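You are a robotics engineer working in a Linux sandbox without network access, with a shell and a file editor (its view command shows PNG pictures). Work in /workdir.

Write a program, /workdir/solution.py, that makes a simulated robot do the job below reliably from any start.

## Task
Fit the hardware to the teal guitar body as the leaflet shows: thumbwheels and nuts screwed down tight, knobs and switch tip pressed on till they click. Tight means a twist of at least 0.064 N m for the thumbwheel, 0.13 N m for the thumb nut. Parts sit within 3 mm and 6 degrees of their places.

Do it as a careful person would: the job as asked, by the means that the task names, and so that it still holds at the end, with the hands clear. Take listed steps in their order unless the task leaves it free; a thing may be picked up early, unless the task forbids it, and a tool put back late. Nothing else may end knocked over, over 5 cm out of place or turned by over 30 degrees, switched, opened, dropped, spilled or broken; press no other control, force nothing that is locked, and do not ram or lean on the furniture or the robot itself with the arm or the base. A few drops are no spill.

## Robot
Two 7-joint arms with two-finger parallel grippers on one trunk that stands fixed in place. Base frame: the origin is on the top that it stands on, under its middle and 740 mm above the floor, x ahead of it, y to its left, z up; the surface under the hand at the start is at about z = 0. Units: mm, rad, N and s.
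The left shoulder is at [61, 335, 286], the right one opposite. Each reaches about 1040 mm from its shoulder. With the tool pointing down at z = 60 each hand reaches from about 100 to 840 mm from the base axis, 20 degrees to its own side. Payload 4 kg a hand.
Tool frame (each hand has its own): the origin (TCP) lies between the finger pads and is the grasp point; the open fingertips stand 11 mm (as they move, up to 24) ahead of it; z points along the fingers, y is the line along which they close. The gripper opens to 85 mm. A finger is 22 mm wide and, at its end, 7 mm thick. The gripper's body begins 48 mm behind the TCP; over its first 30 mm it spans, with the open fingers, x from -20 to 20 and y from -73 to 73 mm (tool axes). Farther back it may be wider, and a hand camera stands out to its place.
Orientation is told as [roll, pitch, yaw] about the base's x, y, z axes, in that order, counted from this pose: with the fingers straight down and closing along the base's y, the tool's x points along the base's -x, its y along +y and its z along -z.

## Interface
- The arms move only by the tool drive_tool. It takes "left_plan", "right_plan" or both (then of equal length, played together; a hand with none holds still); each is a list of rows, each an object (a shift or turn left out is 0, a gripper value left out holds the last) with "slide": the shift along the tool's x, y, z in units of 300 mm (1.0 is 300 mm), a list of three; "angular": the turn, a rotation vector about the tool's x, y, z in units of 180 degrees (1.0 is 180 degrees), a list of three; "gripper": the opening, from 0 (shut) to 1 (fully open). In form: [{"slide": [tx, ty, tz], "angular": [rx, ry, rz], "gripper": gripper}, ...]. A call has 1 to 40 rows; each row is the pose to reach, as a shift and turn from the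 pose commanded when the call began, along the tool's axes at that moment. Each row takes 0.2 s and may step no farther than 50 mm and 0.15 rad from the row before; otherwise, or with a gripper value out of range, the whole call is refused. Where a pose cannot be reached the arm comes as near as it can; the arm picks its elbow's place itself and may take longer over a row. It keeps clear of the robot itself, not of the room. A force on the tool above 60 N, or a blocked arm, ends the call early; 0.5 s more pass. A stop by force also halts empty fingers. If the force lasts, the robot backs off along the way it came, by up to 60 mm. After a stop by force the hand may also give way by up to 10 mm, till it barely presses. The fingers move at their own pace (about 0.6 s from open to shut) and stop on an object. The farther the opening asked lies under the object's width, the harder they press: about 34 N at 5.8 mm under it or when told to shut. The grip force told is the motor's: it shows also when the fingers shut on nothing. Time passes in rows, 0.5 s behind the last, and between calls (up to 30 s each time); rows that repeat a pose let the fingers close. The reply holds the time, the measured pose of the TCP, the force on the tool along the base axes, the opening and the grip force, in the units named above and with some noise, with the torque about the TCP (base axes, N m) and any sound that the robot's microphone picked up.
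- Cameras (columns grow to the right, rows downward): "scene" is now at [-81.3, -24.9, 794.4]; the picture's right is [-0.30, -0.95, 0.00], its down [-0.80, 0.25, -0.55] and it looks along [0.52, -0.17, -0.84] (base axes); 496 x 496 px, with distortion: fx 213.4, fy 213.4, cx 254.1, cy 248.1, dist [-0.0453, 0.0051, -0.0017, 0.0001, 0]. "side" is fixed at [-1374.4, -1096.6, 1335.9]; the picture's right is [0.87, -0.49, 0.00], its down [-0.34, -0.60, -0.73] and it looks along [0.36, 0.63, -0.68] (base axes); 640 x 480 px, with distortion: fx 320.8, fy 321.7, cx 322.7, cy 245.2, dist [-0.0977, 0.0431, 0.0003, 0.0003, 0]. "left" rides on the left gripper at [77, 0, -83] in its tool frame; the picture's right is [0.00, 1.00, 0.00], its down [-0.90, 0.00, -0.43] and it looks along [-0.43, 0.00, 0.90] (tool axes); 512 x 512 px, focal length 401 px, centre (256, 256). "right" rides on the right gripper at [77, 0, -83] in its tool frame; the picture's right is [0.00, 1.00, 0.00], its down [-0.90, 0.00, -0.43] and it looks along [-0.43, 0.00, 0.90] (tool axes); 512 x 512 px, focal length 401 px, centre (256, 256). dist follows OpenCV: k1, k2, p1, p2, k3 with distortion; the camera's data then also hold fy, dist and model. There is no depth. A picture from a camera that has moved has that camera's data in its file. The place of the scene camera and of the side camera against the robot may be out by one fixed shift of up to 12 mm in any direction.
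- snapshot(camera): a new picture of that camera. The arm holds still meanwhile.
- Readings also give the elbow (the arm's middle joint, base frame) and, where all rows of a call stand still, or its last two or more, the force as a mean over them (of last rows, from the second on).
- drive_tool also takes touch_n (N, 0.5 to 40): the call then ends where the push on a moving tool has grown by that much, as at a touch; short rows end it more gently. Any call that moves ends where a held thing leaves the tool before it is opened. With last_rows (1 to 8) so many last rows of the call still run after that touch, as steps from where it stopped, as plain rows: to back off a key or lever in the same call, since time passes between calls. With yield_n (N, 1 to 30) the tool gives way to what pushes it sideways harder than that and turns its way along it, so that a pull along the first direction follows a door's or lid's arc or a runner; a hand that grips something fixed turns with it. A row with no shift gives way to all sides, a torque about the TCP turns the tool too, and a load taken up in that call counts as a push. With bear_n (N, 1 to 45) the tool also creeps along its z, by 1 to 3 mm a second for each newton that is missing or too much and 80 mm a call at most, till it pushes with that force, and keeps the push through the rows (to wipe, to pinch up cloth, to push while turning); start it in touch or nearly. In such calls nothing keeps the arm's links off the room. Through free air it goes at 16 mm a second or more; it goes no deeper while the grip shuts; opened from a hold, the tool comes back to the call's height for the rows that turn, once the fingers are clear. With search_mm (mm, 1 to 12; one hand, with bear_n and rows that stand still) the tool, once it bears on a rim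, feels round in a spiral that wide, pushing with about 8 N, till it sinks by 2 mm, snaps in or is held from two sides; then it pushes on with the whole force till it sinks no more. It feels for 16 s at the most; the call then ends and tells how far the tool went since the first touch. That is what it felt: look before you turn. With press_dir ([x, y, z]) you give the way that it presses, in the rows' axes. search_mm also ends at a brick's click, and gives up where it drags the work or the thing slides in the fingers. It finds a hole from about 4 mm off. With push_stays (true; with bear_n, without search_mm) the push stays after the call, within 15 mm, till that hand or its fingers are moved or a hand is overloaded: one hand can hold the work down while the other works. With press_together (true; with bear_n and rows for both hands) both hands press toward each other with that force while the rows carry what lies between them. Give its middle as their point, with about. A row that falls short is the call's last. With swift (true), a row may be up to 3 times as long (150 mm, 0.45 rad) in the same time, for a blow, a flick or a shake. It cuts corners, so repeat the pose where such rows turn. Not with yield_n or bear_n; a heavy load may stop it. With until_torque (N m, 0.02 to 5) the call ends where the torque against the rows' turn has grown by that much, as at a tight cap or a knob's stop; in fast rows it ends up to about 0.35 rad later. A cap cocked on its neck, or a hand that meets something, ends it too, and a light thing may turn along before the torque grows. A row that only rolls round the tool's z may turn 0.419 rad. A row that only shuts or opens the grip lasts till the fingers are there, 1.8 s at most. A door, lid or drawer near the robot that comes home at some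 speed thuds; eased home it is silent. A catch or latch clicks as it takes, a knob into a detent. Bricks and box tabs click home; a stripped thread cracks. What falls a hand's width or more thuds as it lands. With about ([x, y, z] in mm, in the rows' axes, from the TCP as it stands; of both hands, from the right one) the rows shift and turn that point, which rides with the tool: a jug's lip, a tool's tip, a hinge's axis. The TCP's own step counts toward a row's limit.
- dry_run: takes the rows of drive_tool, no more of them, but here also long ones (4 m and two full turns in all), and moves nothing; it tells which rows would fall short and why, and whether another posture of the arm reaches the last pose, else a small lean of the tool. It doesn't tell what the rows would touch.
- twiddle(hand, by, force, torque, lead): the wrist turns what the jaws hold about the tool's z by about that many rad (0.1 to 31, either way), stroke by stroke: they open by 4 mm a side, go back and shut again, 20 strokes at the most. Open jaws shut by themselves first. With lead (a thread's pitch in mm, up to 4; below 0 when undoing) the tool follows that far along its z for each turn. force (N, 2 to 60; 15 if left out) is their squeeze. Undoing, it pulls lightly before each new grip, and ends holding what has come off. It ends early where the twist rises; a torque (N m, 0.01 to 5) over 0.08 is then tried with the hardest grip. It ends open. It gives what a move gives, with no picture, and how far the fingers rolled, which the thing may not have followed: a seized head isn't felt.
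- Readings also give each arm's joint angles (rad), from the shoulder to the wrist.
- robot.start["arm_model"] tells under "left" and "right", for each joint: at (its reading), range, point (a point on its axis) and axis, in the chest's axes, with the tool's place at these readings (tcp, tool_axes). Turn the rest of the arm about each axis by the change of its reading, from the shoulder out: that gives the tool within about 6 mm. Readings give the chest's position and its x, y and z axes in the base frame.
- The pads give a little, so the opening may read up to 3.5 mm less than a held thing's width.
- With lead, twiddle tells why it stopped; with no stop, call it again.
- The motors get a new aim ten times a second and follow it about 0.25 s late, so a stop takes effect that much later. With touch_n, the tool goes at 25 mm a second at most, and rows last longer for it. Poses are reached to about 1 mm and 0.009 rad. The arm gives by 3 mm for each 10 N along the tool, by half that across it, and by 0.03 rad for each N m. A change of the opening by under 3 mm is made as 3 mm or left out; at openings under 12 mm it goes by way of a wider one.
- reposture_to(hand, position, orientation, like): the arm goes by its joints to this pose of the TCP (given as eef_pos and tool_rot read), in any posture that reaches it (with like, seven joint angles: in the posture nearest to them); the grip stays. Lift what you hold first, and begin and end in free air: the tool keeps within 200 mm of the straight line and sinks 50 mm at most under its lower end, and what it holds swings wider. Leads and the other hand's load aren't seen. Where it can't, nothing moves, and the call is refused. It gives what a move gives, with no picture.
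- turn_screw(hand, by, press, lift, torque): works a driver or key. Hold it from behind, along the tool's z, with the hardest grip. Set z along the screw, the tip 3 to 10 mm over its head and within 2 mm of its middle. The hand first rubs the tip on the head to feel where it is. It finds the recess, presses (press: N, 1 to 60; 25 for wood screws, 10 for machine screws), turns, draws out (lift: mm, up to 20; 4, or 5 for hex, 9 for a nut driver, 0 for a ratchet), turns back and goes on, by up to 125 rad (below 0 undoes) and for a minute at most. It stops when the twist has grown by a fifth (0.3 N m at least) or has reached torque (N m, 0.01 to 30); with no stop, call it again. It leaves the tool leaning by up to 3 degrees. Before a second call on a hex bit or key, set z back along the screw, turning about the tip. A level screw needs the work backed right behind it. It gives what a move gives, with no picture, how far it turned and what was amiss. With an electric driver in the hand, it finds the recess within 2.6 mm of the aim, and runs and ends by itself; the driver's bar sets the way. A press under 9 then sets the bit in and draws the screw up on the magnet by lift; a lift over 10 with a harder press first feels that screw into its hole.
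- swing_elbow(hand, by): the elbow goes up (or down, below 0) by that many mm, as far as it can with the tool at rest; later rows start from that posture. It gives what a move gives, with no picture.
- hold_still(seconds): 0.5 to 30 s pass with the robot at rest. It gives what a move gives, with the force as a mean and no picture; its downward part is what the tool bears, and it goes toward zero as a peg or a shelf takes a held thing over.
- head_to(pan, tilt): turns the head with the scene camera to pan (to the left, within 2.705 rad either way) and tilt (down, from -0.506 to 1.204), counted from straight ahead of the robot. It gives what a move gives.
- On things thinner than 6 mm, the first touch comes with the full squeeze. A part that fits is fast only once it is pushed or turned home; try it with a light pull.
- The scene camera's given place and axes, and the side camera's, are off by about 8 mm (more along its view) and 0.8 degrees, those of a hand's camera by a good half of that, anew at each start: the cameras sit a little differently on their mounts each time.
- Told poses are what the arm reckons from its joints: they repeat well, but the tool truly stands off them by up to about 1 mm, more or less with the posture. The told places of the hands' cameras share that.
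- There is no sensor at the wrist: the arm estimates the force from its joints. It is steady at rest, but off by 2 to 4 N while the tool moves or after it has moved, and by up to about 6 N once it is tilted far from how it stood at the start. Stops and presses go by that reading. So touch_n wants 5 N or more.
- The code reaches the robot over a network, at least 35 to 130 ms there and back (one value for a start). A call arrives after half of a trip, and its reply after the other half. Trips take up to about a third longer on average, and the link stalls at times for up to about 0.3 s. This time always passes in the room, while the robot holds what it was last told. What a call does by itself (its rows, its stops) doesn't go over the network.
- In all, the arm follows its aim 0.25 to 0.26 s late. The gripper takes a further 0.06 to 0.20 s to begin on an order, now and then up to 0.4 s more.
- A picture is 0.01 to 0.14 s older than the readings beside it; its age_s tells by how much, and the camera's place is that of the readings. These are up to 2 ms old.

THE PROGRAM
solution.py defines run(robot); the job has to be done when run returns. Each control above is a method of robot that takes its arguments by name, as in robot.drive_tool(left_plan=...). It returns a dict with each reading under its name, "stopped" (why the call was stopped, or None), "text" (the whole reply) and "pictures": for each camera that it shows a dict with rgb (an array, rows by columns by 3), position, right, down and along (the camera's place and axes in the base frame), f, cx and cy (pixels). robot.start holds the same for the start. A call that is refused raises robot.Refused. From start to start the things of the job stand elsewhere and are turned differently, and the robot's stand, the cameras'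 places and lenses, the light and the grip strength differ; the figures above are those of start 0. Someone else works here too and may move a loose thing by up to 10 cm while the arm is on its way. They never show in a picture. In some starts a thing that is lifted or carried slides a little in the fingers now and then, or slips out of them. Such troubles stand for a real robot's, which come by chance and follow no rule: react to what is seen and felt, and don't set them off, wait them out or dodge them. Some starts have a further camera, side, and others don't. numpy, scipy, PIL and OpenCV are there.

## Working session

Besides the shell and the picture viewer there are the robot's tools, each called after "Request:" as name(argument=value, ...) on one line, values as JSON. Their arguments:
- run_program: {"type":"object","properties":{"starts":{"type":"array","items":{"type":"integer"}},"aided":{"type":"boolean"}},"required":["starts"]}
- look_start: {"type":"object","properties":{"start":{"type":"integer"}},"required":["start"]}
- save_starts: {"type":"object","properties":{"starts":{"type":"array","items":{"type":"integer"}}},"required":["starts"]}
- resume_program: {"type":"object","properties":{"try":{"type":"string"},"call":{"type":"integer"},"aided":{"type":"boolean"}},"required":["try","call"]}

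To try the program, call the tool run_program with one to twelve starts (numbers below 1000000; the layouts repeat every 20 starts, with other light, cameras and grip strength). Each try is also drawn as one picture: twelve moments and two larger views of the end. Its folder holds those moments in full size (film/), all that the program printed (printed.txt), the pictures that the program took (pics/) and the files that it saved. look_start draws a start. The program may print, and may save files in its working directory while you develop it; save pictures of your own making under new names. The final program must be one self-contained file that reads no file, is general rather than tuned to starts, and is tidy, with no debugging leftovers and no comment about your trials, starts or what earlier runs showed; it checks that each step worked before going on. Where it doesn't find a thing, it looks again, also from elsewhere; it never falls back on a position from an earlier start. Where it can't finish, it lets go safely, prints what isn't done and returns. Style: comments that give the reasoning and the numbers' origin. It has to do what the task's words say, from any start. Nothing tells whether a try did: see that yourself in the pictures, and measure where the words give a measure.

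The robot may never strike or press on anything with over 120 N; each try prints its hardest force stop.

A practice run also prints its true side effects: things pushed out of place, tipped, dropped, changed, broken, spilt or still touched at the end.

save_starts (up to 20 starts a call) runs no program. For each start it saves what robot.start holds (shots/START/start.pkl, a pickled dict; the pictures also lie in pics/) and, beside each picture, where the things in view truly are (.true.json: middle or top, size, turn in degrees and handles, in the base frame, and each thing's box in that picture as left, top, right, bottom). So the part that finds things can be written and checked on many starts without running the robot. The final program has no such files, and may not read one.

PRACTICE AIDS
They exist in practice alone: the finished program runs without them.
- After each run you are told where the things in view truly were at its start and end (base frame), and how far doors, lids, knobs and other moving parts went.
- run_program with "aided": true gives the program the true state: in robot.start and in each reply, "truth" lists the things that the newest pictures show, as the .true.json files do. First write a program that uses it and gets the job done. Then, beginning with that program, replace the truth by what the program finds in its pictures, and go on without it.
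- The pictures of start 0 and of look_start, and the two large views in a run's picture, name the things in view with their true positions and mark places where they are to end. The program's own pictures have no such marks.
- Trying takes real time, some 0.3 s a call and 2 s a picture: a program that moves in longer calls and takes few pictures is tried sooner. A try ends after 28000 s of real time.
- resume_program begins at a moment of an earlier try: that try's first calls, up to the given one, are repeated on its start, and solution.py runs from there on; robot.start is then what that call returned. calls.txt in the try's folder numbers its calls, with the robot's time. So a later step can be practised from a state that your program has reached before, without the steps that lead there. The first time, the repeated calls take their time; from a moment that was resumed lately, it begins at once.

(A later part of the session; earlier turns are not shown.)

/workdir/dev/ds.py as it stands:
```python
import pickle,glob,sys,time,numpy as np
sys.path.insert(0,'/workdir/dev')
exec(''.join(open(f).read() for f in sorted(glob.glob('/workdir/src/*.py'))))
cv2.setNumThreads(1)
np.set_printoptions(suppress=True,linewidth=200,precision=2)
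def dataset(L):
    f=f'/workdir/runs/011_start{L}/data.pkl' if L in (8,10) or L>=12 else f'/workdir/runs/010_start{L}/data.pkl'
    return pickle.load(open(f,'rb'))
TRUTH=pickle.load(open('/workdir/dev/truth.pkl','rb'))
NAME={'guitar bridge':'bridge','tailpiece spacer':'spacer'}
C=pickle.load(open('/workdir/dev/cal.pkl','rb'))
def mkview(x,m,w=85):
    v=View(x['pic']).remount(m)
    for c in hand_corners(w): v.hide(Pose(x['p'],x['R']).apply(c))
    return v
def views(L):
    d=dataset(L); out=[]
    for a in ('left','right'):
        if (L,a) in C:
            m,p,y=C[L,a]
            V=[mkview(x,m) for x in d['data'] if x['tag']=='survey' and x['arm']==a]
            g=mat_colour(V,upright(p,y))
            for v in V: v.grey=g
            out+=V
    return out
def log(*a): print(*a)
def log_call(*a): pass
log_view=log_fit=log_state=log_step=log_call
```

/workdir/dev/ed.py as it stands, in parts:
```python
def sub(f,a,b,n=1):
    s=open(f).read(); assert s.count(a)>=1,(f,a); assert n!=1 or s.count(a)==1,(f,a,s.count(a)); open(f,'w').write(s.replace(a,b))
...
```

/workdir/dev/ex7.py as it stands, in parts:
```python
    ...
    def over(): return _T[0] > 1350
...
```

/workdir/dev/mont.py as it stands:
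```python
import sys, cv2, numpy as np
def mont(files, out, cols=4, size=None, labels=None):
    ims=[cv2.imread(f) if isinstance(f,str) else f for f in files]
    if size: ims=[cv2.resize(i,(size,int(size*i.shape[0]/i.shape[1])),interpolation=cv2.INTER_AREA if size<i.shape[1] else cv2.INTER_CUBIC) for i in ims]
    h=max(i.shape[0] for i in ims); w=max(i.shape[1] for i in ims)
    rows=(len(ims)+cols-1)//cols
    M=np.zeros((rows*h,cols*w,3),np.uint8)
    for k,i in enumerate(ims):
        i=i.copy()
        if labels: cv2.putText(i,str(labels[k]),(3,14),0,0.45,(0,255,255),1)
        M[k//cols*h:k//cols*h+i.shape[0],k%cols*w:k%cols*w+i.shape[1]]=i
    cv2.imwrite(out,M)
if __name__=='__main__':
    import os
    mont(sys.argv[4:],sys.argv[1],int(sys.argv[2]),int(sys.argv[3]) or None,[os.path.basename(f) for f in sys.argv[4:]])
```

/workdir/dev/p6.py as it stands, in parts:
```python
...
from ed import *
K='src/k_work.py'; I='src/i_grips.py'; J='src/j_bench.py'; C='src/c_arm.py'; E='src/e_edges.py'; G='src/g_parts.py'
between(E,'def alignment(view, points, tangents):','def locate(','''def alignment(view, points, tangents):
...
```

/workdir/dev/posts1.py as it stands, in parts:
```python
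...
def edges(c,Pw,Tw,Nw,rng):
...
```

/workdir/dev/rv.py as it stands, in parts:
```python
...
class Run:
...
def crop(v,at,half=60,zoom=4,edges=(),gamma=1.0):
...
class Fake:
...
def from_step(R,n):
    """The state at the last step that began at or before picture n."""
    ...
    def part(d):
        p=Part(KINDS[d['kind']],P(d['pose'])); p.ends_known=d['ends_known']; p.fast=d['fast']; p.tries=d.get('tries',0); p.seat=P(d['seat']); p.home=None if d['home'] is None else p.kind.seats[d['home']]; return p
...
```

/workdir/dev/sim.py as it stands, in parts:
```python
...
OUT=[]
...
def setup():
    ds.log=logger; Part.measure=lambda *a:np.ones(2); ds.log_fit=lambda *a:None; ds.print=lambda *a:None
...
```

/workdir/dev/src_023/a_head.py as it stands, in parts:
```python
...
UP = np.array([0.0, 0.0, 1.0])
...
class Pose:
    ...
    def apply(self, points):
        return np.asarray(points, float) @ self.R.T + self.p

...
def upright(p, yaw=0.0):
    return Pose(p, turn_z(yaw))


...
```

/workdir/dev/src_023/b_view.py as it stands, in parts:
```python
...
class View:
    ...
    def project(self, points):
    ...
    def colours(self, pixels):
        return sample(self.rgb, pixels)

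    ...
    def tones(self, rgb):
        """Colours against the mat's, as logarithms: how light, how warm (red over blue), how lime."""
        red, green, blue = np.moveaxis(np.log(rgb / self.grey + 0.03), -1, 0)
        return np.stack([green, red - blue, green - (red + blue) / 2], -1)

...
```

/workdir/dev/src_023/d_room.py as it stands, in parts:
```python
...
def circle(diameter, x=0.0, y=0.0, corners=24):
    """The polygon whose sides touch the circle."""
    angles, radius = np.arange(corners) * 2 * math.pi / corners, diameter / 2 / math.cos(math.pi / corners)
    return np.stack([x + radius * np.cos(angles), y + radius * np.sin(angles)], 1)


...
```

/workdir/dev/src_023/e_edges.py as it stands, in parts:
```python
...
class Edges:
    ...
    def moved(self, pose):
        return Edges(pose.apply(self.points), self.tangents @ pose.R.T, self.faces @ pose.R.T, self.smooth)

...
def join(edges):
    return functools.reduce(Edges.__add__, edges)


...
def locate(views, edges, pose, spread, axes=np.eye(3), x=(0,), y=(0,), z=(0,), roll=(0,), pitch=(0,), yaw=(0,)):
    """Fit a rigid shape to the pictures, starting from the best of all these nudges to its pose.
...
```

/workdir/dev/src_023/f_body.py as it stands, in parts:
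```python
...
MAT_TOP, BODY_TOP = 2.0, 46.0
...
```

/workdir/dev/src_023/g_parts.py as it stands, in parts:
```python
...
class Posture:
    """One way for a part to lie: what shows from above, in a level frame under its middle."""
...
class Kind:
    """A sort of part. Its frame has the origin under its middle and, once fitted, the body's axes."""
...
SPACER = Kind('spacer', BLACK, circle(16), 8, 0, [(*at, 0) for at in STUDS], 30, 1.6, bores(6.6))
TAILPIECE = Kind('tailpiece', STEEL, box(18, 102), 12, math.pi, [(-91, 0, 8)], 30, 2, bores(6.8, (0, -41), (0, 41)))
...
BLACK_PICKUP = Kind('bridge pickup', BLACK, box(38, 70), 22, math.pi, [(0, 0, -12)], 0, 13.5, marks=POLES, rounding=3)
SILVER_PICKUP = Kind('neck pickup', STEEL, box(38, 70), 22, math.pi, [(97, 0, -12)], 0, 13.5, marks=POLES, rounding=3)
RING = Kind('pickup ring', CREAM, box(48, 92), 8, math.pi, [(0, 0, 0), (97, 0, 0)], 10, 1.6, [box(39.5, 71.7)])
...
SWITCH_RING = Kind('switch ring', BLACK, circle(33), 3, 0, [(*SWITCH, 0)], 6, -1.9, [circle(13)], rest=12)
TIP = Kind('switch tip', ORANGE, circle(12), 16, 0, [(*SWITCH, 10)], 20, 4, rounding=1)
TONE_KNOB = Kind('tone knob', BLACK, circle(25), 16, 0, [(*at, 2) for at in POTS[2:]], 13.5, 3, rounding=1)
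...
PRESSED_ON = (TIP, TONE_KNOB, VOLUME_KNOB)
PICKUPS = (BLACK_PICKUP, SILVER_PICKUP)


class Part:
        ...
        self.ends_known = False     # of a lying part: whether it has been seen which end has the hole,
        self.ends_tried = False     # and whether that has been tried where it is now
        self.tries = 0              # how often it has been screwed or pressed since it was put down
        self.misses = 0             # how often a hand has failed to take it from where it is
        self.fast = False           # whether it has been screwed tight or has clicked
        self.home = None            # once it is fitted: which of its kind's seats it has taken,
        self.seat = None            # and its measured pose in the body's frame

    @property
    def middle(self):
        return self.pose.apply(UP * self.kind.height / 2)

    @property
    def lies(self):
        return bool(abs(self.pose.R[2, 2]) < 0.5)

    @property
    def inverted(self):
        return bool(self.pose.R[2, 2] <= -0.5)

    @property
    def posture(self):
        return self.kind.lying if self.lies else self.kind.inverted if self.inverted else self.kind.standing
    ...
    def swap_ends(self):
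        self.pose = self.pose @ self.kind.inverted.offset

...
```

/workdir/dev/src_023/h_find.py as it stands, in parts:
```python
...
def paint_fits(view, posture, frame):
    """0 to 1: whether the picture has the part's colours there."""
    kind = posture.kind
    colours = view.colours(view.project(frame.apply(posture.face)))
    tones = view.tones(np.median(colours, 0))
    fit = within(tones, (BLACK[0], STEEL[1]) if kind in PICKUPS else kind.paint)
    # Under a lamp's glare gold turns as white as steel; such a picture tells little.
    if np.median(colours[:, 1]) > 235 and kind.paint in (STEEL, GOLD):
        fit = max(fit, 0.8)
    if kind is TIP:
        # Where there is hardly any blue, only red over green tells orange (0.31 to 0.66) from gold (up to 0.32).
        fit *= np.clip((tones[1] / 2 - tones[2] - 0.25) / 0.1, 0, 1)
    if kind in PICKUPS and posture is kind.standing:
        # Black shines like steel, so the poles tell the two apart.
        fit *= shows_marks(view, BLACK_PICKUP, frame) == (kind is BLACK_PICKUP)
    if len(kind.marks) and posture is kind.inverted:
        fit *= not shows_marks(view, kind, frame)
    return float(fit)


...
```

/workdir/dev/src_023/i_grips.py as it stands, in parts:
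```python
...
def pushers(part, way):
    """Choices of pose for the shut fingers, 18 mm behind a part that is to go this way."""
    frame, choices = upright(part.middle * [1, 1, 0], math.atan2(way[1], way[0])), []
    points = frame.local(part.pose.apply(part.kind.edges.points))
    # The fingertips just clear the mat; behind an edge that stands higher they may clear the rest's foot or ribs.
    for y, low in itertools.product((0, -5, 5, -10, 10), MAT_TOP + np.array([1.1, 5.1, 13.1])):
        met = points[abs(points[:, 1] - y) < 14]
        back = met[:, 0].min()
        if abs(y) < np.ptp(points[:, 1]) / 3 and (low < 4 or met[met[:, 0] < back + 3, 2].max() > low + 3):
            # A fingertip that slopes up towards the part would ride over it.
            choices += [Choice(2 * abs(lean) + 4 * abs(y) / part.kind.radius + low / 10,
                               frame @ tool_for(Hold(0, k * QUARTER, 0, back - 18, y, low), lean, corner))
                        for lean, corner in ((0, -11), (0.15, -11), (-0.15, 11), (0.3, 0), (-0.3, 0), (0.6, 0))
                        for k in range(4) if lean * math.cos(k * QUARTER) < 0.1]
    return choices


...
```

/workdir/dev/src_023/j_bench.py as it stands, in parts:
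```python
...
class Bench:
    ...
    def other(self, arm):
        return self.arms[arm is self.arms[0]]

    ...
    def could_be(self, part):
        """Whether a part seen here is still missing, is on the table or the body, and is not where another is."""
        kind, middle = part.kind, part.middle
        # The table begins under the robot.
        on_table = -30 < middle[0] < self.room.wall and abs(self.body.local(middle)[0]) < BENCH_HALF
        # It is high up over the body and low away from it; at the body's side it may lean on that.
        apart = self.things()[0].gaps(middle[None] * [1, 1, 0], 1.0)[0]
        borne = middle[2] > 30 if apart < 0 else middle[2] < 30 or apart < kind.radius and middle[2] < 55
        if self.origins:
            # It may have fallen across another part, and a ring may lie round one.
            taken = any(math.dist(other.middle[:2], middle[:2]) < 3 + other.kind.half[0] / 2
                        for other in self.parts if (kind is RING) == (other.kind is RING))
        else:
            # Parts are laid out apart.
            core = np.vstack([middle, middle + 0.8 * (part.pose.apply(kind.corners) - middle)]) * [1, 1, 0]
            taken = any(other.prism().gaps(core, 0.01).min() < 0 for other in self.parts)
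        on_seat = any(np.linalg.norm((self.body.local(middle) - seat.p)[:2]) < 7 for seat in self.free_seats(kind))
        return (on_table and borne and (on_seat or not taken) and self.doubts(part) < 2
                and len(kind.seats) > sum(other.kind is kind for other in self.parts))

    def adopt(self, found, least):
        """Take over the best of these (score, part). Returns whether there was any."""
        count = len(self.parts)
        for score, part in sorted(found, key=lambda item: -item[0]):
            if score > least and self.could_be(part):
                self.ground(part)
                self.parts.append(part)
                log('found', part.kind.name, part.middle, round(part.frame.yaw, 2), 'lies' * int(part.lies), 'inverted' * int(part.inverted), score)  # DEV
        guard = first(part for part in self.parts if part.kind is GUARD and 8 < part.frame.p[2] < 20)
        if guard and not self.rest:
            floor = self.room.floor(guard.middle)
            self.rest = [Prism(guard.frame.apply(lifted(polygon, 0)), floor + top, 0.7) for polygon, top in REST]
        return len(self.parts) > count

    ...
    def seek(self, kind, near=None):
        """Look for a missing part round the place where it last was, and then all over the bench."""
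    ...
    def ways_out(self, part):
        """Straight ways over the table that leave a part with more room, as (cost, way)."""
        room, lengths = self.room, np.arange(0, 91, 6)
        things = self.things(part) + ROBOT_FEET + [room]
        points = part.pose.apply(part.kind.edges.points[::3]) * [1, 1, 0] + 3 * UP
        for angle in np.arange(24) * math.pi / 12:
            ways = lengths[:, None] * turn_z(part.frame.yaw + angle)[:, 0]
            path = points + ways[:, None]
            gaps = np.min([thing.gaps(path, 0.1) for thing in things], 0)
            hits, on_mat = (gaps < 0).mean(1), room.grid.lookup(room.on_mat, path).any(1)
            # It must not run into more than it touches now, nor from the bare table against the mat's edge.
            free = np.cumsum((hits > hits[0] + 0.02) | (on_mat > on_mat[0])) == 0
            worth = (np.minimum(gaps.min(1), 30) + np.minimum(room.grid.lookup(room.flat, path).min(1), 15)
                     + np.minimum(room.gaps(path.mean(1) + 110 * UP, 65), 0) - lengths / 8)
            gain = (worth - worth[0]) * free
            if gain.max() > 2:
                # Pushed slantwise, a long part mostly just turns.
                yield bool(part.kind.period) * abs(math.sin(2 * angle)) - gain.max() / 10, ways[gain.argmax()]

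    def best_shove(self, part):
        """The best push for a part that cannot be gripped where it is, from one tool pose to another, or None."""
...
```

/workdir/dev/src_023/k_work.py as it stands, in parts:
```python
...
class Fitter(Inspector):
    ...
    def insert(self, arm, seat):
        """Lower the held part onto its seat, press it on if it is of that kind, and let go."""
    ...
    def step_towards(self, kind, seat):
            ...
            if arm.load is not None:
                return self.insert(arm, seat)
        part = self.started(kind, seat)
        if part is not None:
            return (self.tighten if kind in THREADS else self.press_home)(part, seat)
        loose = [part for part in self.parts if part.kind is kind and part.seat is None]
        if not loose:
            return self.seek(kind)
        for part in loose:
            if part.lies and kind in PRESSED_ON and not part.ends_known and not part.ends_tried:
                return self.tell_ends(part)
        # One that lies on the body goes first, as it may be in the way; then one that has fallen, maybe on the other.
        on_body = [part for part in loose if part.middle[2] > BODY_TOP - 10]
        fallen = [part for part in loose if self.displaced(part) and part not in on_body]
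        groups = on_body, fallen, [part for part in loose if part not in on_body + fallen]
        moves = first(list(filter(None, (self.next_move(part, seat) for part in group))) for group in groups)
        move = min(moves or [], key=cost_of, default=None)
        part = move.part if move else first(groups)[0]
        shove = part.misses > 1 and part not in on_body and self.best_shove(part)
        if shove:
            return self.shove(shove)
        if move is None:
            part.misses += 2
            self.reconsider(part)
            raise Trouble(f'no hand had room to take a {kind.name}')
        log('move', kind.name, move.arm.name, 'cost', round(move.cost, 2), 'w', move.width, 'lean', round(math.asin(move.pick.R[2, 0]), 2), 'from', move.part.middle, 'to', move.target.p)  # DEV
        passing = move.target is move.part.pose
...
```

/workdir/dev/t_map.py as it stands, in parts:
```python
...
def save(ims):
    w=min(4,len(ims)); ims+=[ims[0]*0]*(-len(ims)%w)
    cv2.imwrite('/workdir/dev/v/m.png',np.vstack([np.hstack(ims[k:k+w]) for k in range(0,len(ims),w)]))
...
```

View /workdir/dev/v/m.png

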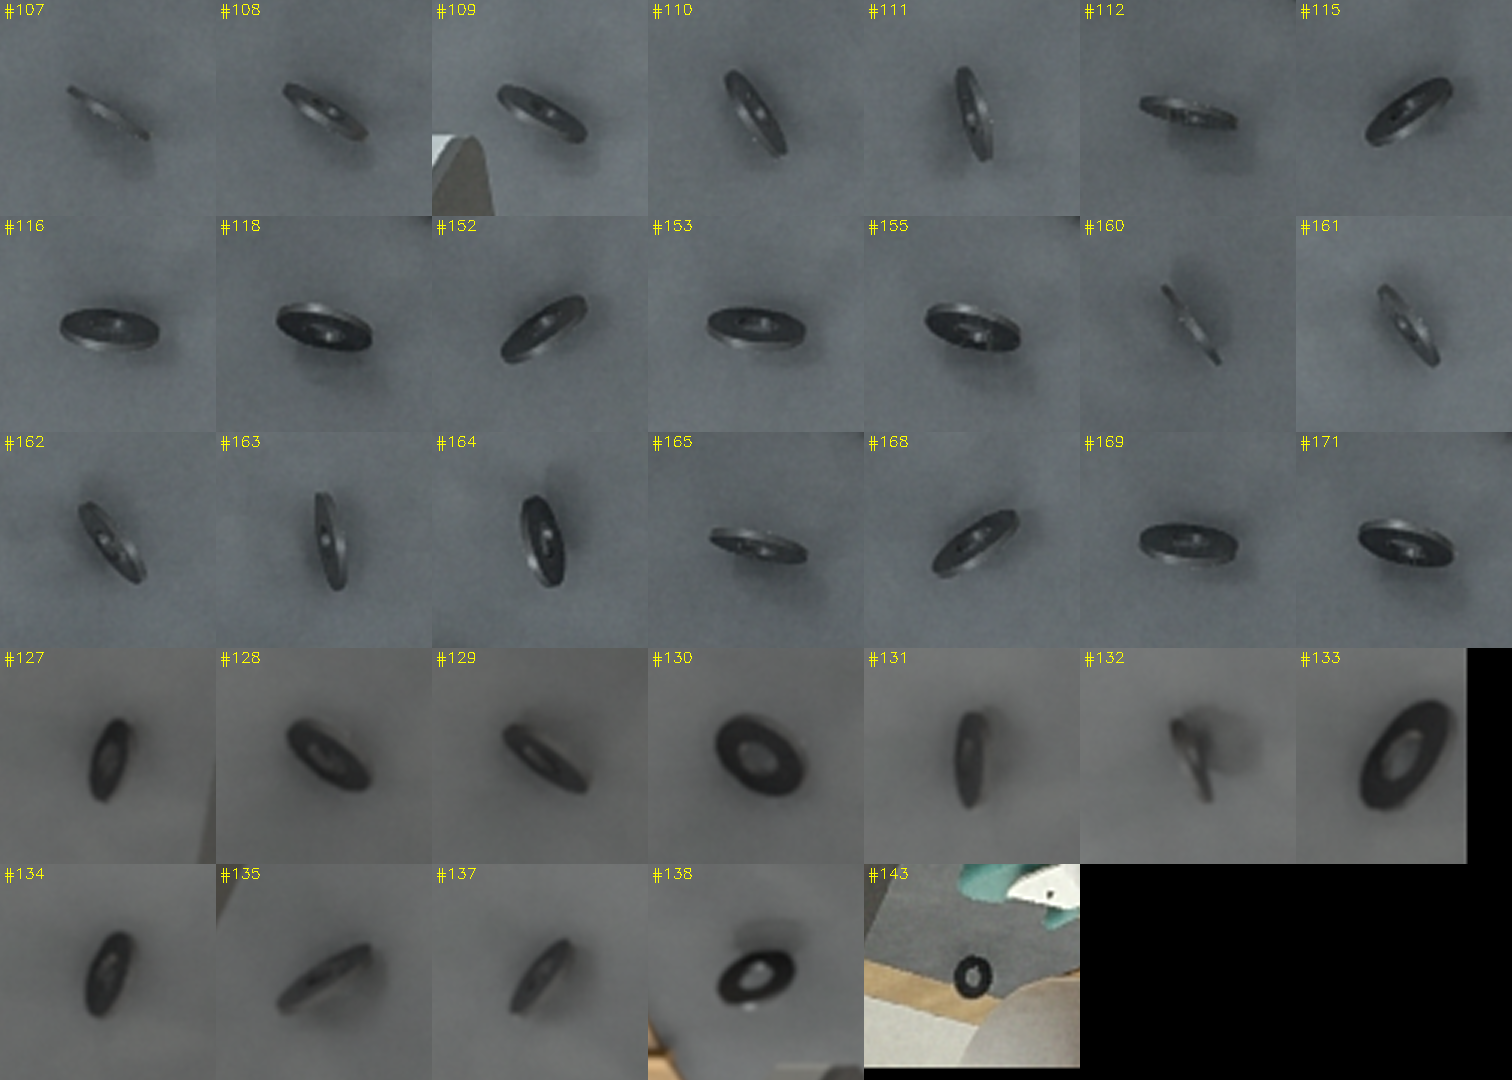

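```bash
cd /workdir; python - <<'EOF'
import sys; sys.path.insert(0,'dev')
from ed import *
sub('src/j_bench.py','''                        for other in self.parts if (kind is RING) == (other.kind is RING))''','''                        for other in self.parts if kind is not RING or other.kind is RING)''')
sub('src/g_parts.py','''TIP = Kind('switch tip',''','''# It can stand on its rim; seen from 20 degrees off the plumb line it then is an ellipse 0.4 times as wide as long.
SWITCH_RING.lying = Posture(SWITCH_RING, [circle(33) * [0.4, 1]], 16.5, math.pi, SWITCH_RING.lying.offset)
SWITCH_RING.postures.append(SWITCH_RING.lying)
TIP = Kind('switch tip',''')
EOF
cat dev/ed.py; cat dev/t_case.py; sed -n 1,40p dev/sim.py
cat > dev/t_r2.py <<'EOF'
import sys; sys.path.insert(0,'/workdir/dev')
from sim import *
def one(a):
    name,n,ns,near=a
    R=Run(name); b=from_step(R,n); setup()
    for arm in b.arms: arm.load=None
    b.parts=[p for p in b.parts if not (p.kind is SWITCH_RING)]; b.phantoms=[]
    it=iter([R[n] for n in ns]); b.overview=lambda arm,spot:[v for v in [next(it,None)] if v]
    t=time.process_time()
    try: b.seek(SWITCH_RING,np.array(near))
    except Trouble as e: OUT.append(str(e))
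    return name+'\n'+'\n'.join(OUT)+' %.1fs'%(time.process_time()-t)
from multiprocessing import Pool
for r in Pool(2,maxtasksperchild=1).map(one,[('023_start84',105,range(107,129),(450.,-400,50)),('023_start99',125,range(127,149),(360.,-187,50)),('023_start84',158,range(160,182),(450.,-400,50))],1): print(r)
EOF
python dev/t_r2.py
```

```text
def sub(f,a,b,n=1):
    s=open(f).read(); assert s.count(a)>=1,(f,a); assert n!=1 or s.count(a)==1,(f,a,s.count(a)); open(f,'w').write(s.replace(a,b))
def between(f,a,b,new):
    s=open(f).read(); i=s.index(a); j=s.index(b,i) if b else len(s); open(f,'w').write(s[:i]+new+s[j:])
"""t_case.py start:n ...: the state at the step after picture n; what would be done."""
import sys; sys.path.insert(0,'/workdir/dev')
from rv import *
import ds
def state(a):
    r,n=a.split(':'); r=r if '_' in r else os.environ.get('RUN','020')+'_start'+r
    R=Run(r); b=from_step(R,int(n)); b.failures=[]; return b
def show(a):
    b=state(a); out=''
    for p in b.parts:
        if p.kind is b.kind and p.seat is None and b.displaced(p):
            b.ground(p)
            t=time.process_time(); out+='%s %s %s leans %s tilt %.0f %s low %.1f floor %.0f\n'%(a,p.kind.name,p.middle.round(),p.leans,np.degrees(arccos(abs(p.up[2]))),'stands' if p.stands else 'lies' if p.lies else 'inverted',p.pose.apply(p.kind.corners)[:,2].min(),b.room.floor(p.middle))
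            m=b.next_move(p,b.seat)
            out+='    %s %.0fs\n'%(m and (m.arm.name,round(m.cost,2),m.width,p.frame.local(m.pick.p).round(1),(p.frame.R.T@m.pick.R[:,2]).round(2),m.target.p.round(),round(m.target.R[2,2],1)),time.process_time()-t)
    return out or a+' no displaced part\n'
if __name__=='__main__':
    from multiprocessing import Pool
    for r in Pool(2,maxtasksperchild=1).imap(show,sys.argv[1:]): print(r,end='',flush=True)
"""Offline job: planning and travel only."""
import sys; sys.path.insert(0,'/workdir/dev')
import rv, ds
from rv import *
LAY={0:'017_start20',1:'017_start21',2:'016_start22',3:'017_start23',5:'017_start25',6:'017_start26',7:'016_start27',9:'016_start29',10:'017_start30',11:'016_start31',12:'017_start32',13:'017_start33',14:'016_start34',15:'017_start35',16:'017_start36',17:'017_start37',19:'017_start39'}
if os.path.exists('/workdir/dev/lay.json'): LAY.update({int(k):v for k,v in json.load(open('/workdir/dev/lay.json')).items()})
OUT=[]
def logger(*a): OUT.append(' '.join(str(round(float(x),2)) if isinstance(x,(float,np.floating)) else str(x) for x in a))
class Dummy:
    def __init__(s,arm): s.tool=arm.pose; s.camera=arm.pose@HAND_CAMERA
def fake(b,strict=8):
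    b.truth={}
    for a in b.arms:
        def can_follow(rows,a=a):
            o=b.other(a); g=b.clearance(a,rows,a.hand(),o.rods(o.pose,o.read('elbow'))[:2]+COLUMNS[:1]*(a.name=='right')+COLUMNS[1:]*(a.name=='left'))
            if g[-1]<strict: logger('REFUSED goal',g[-1]); raise OutOfReach('goal')
            if g.min()<min(strict,g[0]-.5): logger('refused way',g.min()); return False
            return True
        def drive(rows,opening=None,a=a,**o):
            if opening==0 and getattr(b,'expect',None): opening=b.expect-1
            set_pose(a,rows[-1],opening if opening is None else min(opening,85)); a.rows=getattr(a,'rows',0)+len(rows)
            if 'bear_n' in o: a.heard_click=True
        def call(control,a=a,**k): a.reply['text']='fingers rolled: 0'; return 'torque'
        a.can_follow=can_follow; a.drive=drive; a.call=call; a.look=lambda a=a:Dummy(a); a.reply[a.name+'_contact_force']=[0,0,0]
    def shut(arm,part,width,pick): b.expect=width; Fitter.shut(arm,part,width,pick); b.expect=None
    def refit_loose(arm,part,pose): return b.look_twice(arm,pose,part.pose.apply(part.kind.corners),part)[-1]
    def tell_ends(part): 
        part.shows_hole=lambda v,z:z==0; Fitter.tell_ends(b,part)
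    def look_round(part): raise Stop('no move')
    b.shut=shut; b.refit_loose=refit_loose; b.refit_held=lambda *a:1.0; b.refit_body=lambda *a:True; b.tell_ends=tell_ends; b.look_round=look_round
    return b
class Stop(Exception): pass
def setup():
    ds.log=logger; Part.measure=lambda *a:np.ones(2); ds.log_fit=lambda *a:None; ds.print=lambda *a:None
def summary():
    s=''
    for l in OUT:
        w=l.split()
        if w[0]=='move':
            i=w.index('cost'); s+=' %s%s%s'%(w[i-1][0],w[i+1][:3],'/%s'%w[i+5] if float(w[i+5]) else '')
023_start84
seek switch ring [(0.53, 512.0, -404.0, 18.0, 90), (0.44, 419.0, -384.0, 18.0, 90), (0.43, 510.0, -410.0, 18.0, 90)]
seek switch ring [(0.54, 509.0, -418.0, 18.0, 90), (0.52, 512.0, -404.0, 18.0, 90), (0.48, 419.0, -385.0, 17.0, 90)]
seek switch ring [(0.51, 511.0, -403.0, 20.0, 90), (0.51, 508.0, -398.0, 21.0, 90), (0.51, 509.0, -406.0, 18.0, 90)]
seek switch ring [(0.53, 508.0, -409.0, 20.0, 90), (0.52, 419.0, -385.0, 17.0, 90), (0.52, 419.0, -385.0, 17.0, 90)]
seek switch ring [(0.52, 508.0, -402.0, 20.0, 90), (0.52, 508.0, -402.0, 22.0, 90), (0.52, 419.0, -385.0, 17.0, 90)]
seek switch ring [(0.52, 419.0, -385.0, 17.0, 90), (0.52, 419.0, -385.0, 17.0, 90), (0.52, 506.0, -410.0, 15.0, 90)]
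found switch ring [ 419.35 -384.52   18.64] 0.63 lies  0.52 51.8s
023_start99
seek switch ring [(0.53, 327.0, -326.0, 18.0, 90), (0.44, 326.0, -329.0, 14.0, 37), (0.44, 325.0, -330.0, 13.0, 36)]
seek switch ring [(0.51, 327.0, -326.0, 18.0, 90), (0.5, 327.0, -326.0, 18.0, 90), (0.39, 413.0, -335.0, 15.0, 0)]
seek switch ring [(0.56, 327.0, -327.0, 17.0, 90), (0.5, 327.0, -327.0, 17.0, 90), (0.5, 327.0, -327.0, 17.0, 90)]
found switch ring [ 327.03 -326.64   18.64] 1.65 lies  0.56 19.6s
023_start84
seek switch ring [(0.46, 420.0, -384.0, 17.0, 90), (0.43, 511.0, -402.0, 17.0, 90), (0.41, 508.0, -489.0, 18.0, 90)]
seek switch ring [(0.54, 420.0, -384.0, 17.0, 90), (0.53, 420.0, -384.0, 17.0, 90), (0.44, 420.0, -384.0, 16.0, 90)]
seek switch ring [(0.57, 420.0, -384.0, 17.0, 90), (0.57, 420.0, -384.0, 17.0, 90), (0.57, 420.0, -384.0, 17.0, 90)]
found switch ring [ 419.54070506 -384.39034687   18.64237785] 0.62 lies  0.57 14.7s
```

```bash
cd /workdir; cat > dev/t_rim2.py <<'EOF'
import sys; sys.path.insert(0,'/workdir/dev')
from rv import *
R=Run('023_start84'); ims=[]
for n in (107,108,109,110,115,116):
    v=R[n]; ims.append(crop(v,(510,-404,18),50,2,[],.8))
k=SWITCH_RING
for name,ns,at,yaw in (('023_start84',(107,108,109,110,115,116),(419.4,-384.5,2),.63),('023_start99',(127,128,129,130,131,132),(327,-326.6,2),1.65)):
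    R=Run(name); views=[R[n] for n in ns]
    fr,match=locate(views,k.edges.moved(k.lying.offset),upright(at,yaw),[1,1,.5,0,0,.05]); print(fr.p,fr.yaw,match)
    for v in views:
        ims.append(crop(v,fr.apply(UP*16.5),25,4,[k.edges.moved(fr@k.lying.offset)],.8))
        face=v.tones(np.median(v.colours(v.project(fr.apply(k.lying.face))),0)); around=v.tones(np.median(v.colours(v.project(fr.apply(k.lying.around))),0))
        print(v.n,face,around,paint_fits(v,k.lying,fr))
cv2.imwrite('/workdir/dev/v/m.png',np.vstack([np.hstack(ims[k:k+6]) for k in range(0,len(ims),6)]))
EOF
python dev/t_rim2.py
```

```text
[ 419.66 -384.46    1.55] 0.6325295480063311 [0.56 0.47 0.57 0.44 0.65 0.66]
107 [-0.2   0.01 -0.  ] [ 0.12  0.   -0.01] 1.0
108 [-0.39  0.03 -0.01] [ 0.08 -0.   -0.01] 1.0
109 [-0.49 -0.02  0.  ] [ 0.19  0.01 -0.01] 1.0
110 [-0.52  0.01 -0.  ] [ 0.1   0.01 -0.  ] 1.0
115 [-0.79 -0.    0.  ] [0.07 0.   0.  ] 1.0
116 [-0.72 -0.01  0.  ] [ 0.12  0.01 -0.01] 1.0
[ 327.44 -326.09    1.58] 1.6541611566934997 [0.73 0.74 0.57 0.85 0.53 0.52]
127 [-1.06  0.02 -0.02] [-0.1   0.02 -0.  ] 1.0
128 [-1.11 -0.   -0.01] [-0.15  0.02  0.  ] 1.0
129 [-1.    0.02 -0.01] [-0.12  0.02 -0.01] 1.0
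130 [-1.14  0.01  0.  ] [-0.1  0.  -0. ] 1.0
131 [-0.82  0.02 -0.01] [ 0.01  0.02 -0.01] 1.0
132 [-0.46  0.04 -0.01] [ 0.02 -0.   -0.  ] 1.0
```

View /workdir/dev/v/m.png

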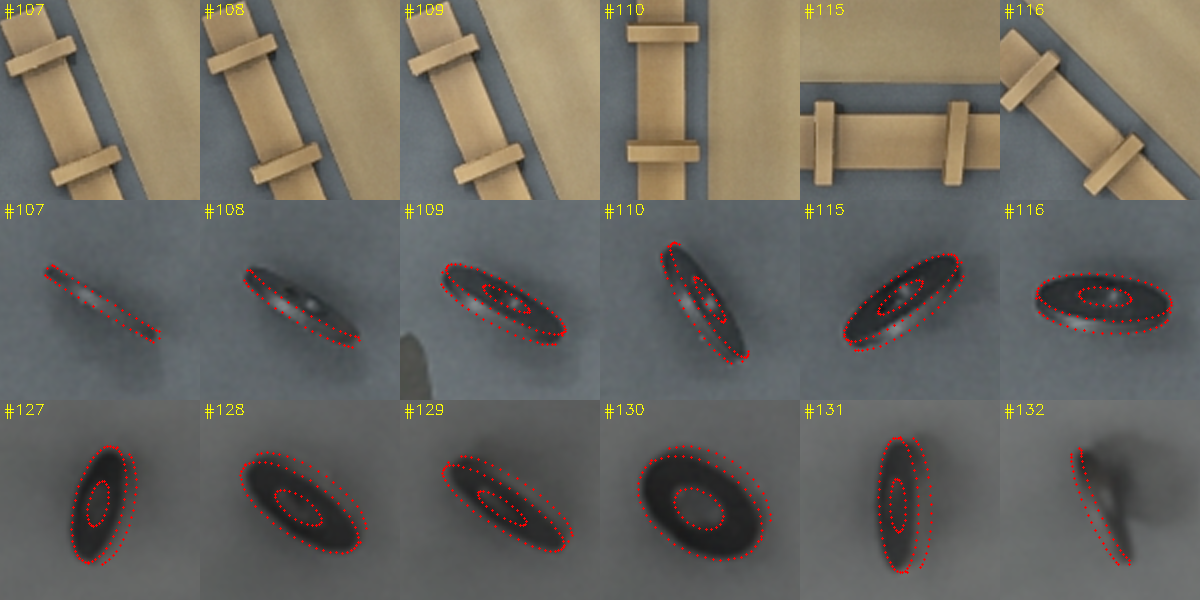

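```bash
cd /workdir; python - <<'EOF'
import sys; sys.path.insert(0,'dev')
from ed import *
sub('src/h_find.py','''    if kind in PICKUPS and posture is kind.standing:
''','''    if posture is SWITCH_RING.lying:
        # Its upright faces get little light, so they are at least a third darker than the mat.
        fit *= np.clip(-tones[0] / 0.3 - 0.35, 0, 1)
    if kind in PICKUPS and posture is kind.standing:
''')
sub('src/g_parts.py','''    @property
    def overturned(self):''','''    @property
    def on_rim(self):
        """Whether it is too thin to be stood up by hand and has to be tipped over."""
        return self.posture is SWITCH_RING.lying

    @property
    def overturned(self):''')
sub('src/j_bench.py','''            gain = (worth - worth[0]) * free
''','''            tipping = 20 * part.on_rim * abs(math.cos(angle)) * (lengths > 12)
            gain = (worth - worth[0] + tipping) * free
''')
sub('src/i_grips.py','''    for y, low in itertools.product((0, -5, 5, -10, 10), MAT_TOP + np.array([1.1, 5.1, 13.1])):
''','''    lows = MAT_TOP + np.array([13.1] if part.on_rim else [1.1, 5.1, 13.1])
    for y, low in itertools.product((0, -5, 5, -10, 10), lows):
''')
sub('src/k_work.py','''        shove = part.misses > 1 and part not in on_body and self.best_shove(part)''','''        shove = (part.misses > 1 or part.on_rim) and part not in on_body and self.best_shove(part)''')
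sub('src/j_bench.py','''            if score > least and self.could_be(part):
''','''            if score > least and self.could_be(part):
                if part.inverted and part.kind.inverted not in part.kind.postures:
                    part.swap_ends()
''')
EOF
cat > dev/t_r2.py <<'EOF'
import sys; sys.path.insert(0,'/workdir/dev')
from sim import *
import t_map
def one(a):
    name,n,ns,near=a
    R=Run(name); b=from_step(R,n); setup()
    if ns:
      for arm in b.arms: arm.load=None
      b.parts=[p for p in b.parts if not (p.kind is SWITCH_RING)]; b.phantoms=[]
      it=iter([R[n] for n in ns]); b.overview=lambda arm,spot:[v for v in [next(it,None)] if v]
      t=time.process_time()
      try: b.seek(SWITCH_RING,np.array(near))
      except Trouble as e: OUT.append(str(e))
      print(name+'\n'+'\n'.join(OUT)+' %.1fs'%(time.process_time()-t),flush=True)
    else:
      for p in b.parts:
        if p.inverted: p.swap_ends()
    b.failures=[]
    t_map.state=lambda a:b
    return t_map.one(name)
from multiprocessing import Pool
t_map.save(Pool(2,maxtasksperchild=1).map(one,[('023_start84',105,range(107,129),(450.,-400,50)),('023_start99',125,range(127,149),(360.,-187,50)),('023_start81',90,(),0),('023_start81',153,(),0)],1))
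EOF
time python dev/t_r2.py
```

```text
023_start99
seek switch ring [(0.53, 327.0, -326.0, 18.0, 90), (0.44, 326.0, -329.0, 14.0, 37), (0.44, 325.0, -330.0, 13.0, 36)]
seek switch ring [(0.51, 327.0, -326.0, 18.0, 90), (0.5, 327.0, -326.0, 18.0, 90), (0.39, 413.0, -335.0, 15.0, 0)]
seek switch ring [(0.56, 327.0, -327.0, 17.0, 90), (0.5, 327.0, -327.0, 17.0, 90), (0.5, 327.0, -327.0, 17.0, 90)]
found switch ring [ 327.03 -326.64   18.64] 1.65 lies  0.56 18.4s
023_start84
seek switch ring [(0.29, 419.0, -384.0, 18.0, 90), (0.28, 350.0, -284.0, 18.0, 90), (0.18, 419.0, -383.0, 26.0, 90)]
seek switch ring [(0.48, 419.0, -385.0, 17.0, 90), (0.48, 419.0, -385.0, 17.0, 90), (0.34, 420.0, -385.0, 18.0, 90)]
seek switch ring [(0.49, 419.0, -385.0, 17.0, 90), (0.49, 419.0, -385.0, 17.0, 90), (0.48, 419.0, -385.0, 17.0, 90)]
seek switch ring [(0.5, 419.0, -385.0, 17.0, 90), (0.49, 419.0, -385.0, 17.0, 90), (0.49, 419.0, -385.0, 17.0, 90)]
seek switch ring [(0.49, 419.0, -385.0, 17.0, 90), (0.49, 419.0, -385.0, 17.0, 90), (0.49, 419.0, -385.0, 17.0, 90)]
seek switch ring [(0.49, 419.0, -385.0, 17.0, 90), (0.49, 419.0, -385.0, 17.0, 90), (0.49, 419.0, -385.0, 17.0, 90)]
found switch ring [ 419.36 -384.53   18.64] 0.63 lies  0.49 37.7s
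real	1m22.154s
user	2m19.513s
sys	0m3.838s
```

View /workdir/dev/v/m.png

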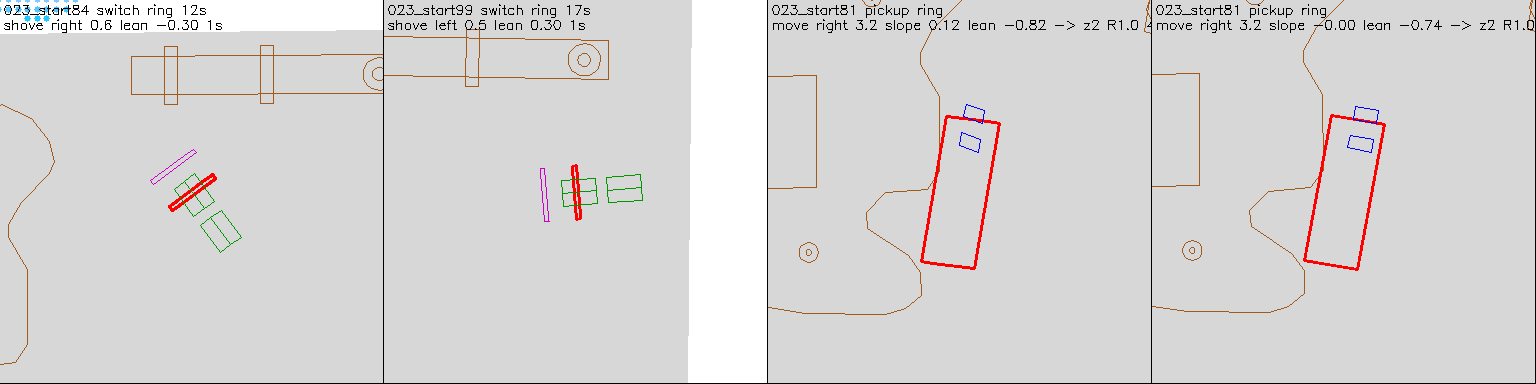

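```bash
cd /workdir; python - <<'EOF'
import sys; sys.path.insert(0,'dev')
from ed import *
sub('src/j_bench.py','''                if part.inverted and part.kind.inverted not in part.kind.postures:
                    part.swap_ends()
''','')
sub('src/g_parts.py','''PICKUPS = (BLACK_PICKUP, SILVER_PICKUP)
''','''PICKUPS = (BLACK_PICKUP, SILVER_PICKUP)
REVERSIBLE = (SPACER, TAILPIECE, RING, SWITCH_RING)     # their two faces are alike
''')
sub('src/k_work.py','''        for part in loose:
            if part.lies and kind in PRESSED_ON''','''        for part in loose:
            if part.inverted and kind in REVERSIBLE:
                part.swap_ends()
            if part.lies and kind in PRESSED_ON''')
EOF
for r in runs/023_*; do echo "== $r"; grep -E "TROUBLE|GAVE|STOP" $r/log.txt | grep -v "dropped$" | cut -c1-120 | awk '{k=$0; sub(/^ *[0-9]+ #[0-9]+ /,"",k); if(k!=p)print; p=k}'; done
```

```text
== runs/023_start80
   970 #103 TROUBLE no hand had room to take a switch ring
  1109 #116 TROUBLE the fingers met something 13 mm above the grip on the switch ring
  1131 #118 TROUBLE the fingers met something 12 mm above the grip on the switch ring
  1188 #122 TROUBLE the fingers shut to 0 mm on a switch ring of 33 mm
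== runs/023_start81
   819 #90 TROUBLE no hand had room to take a pickup ring
  1308 #160 GAVE UP Traceback (most recent call last):
== runs/023_start82
  1074 #93 TROUBLE the left arm was stopped on its way: stopped in row 18 (left hand): the held thing left the tool; the
== runs/023_start84
  1466 #157 TROUBLE no hand had room to take a switch ring
  1796 #205 TROUBLE no switch ring is to be seen on the bench
  1799 #205 GAVE UP Traceback (most recent call last):
== runs/023_start85
   647 #67 TROUBLE the fingers met something 8 mm above the grip on the pickup ring
== runs/023_start87
   371 #43 TROUBLE the fingers shut to 0 mm on a bridge pickup of 38 mm
   925 #102 TROUBLE no hand had room to take a neck pickup
   946 #104 TROUBLE the fingers shut to 0 mm on a neck pickup of 38 mm
== runs/023_start89
  1334 #85 TROUBLE the left arm was stopped on its way: stopped in row 11 (left hand): the held thing left the tool; the
== runs/023_start91
  1602 #111 TROUBLE neither hand gets over the switch tip
  2095 #162 TROUBLE no switch tip is to be seen on the bench
== runs/023_start94
   444 #48 TROUBLE the fingers shut to 0 mm on a bridge pickup of 38 mm
  1176 #112 TROUBLE the right arm was stopped on its way: stopped in row 11 (right hand): the held thing left the tool; 
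  1294 #118 TROUBLE the right arm was stopped: stopped in row 3 (right hand): the held thing left the tool; the commande
  1766 #150 TROUBLE no hand had room to take a switch ring
== runs/023_start97
== runs/023_start98
   337 #39 TROUBLE the right arm was stopped on its way: stopped in row 11 (right hand): the held thing left the tool; t
   430 #50 TROUBLE no hand had room to take a bridge pickup
   805 #89 TROUBLE the right arm was stopped: stopped in row 3 (right hand): the held thing left the tool; the commanded
   891 #99 TROUBLE the fingers shut to 0 mm on a pickup ring of 10 mm
  1146 #127 TROUBLE the right arm was stopped: stopped in row 3 (right hand): the held thing left the tool; the commande
  1190 #131 TROUBLE the fingers shut to 0 mm on a pickup ring of 10 mm
  1237 #135 TROUBLE the right arm was stopped on its way: stopped in row 17 (right hand): the held thing left the tool; 
  1297 #141 TROUBLE the right arm was stopped on its way: stopped in row 9 (right hand): the held thing left the tool; t
== runs/023_start99
   381 #43 TROUBLE the left arm was stopped on its way: stopped in row 11 (left hand): the held thing left the tool; the
   833 #82 TROUBLE the fingers shut to 0 mm on a pickup ring of 10 mm
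  1022 #103 TROUBLE no hand had room to take a pickguard
  1914 #196 TROUBLE no switch ring is to be seen on the bench
  2036 #212 GAVE UP Traceback (most recent call last):
```

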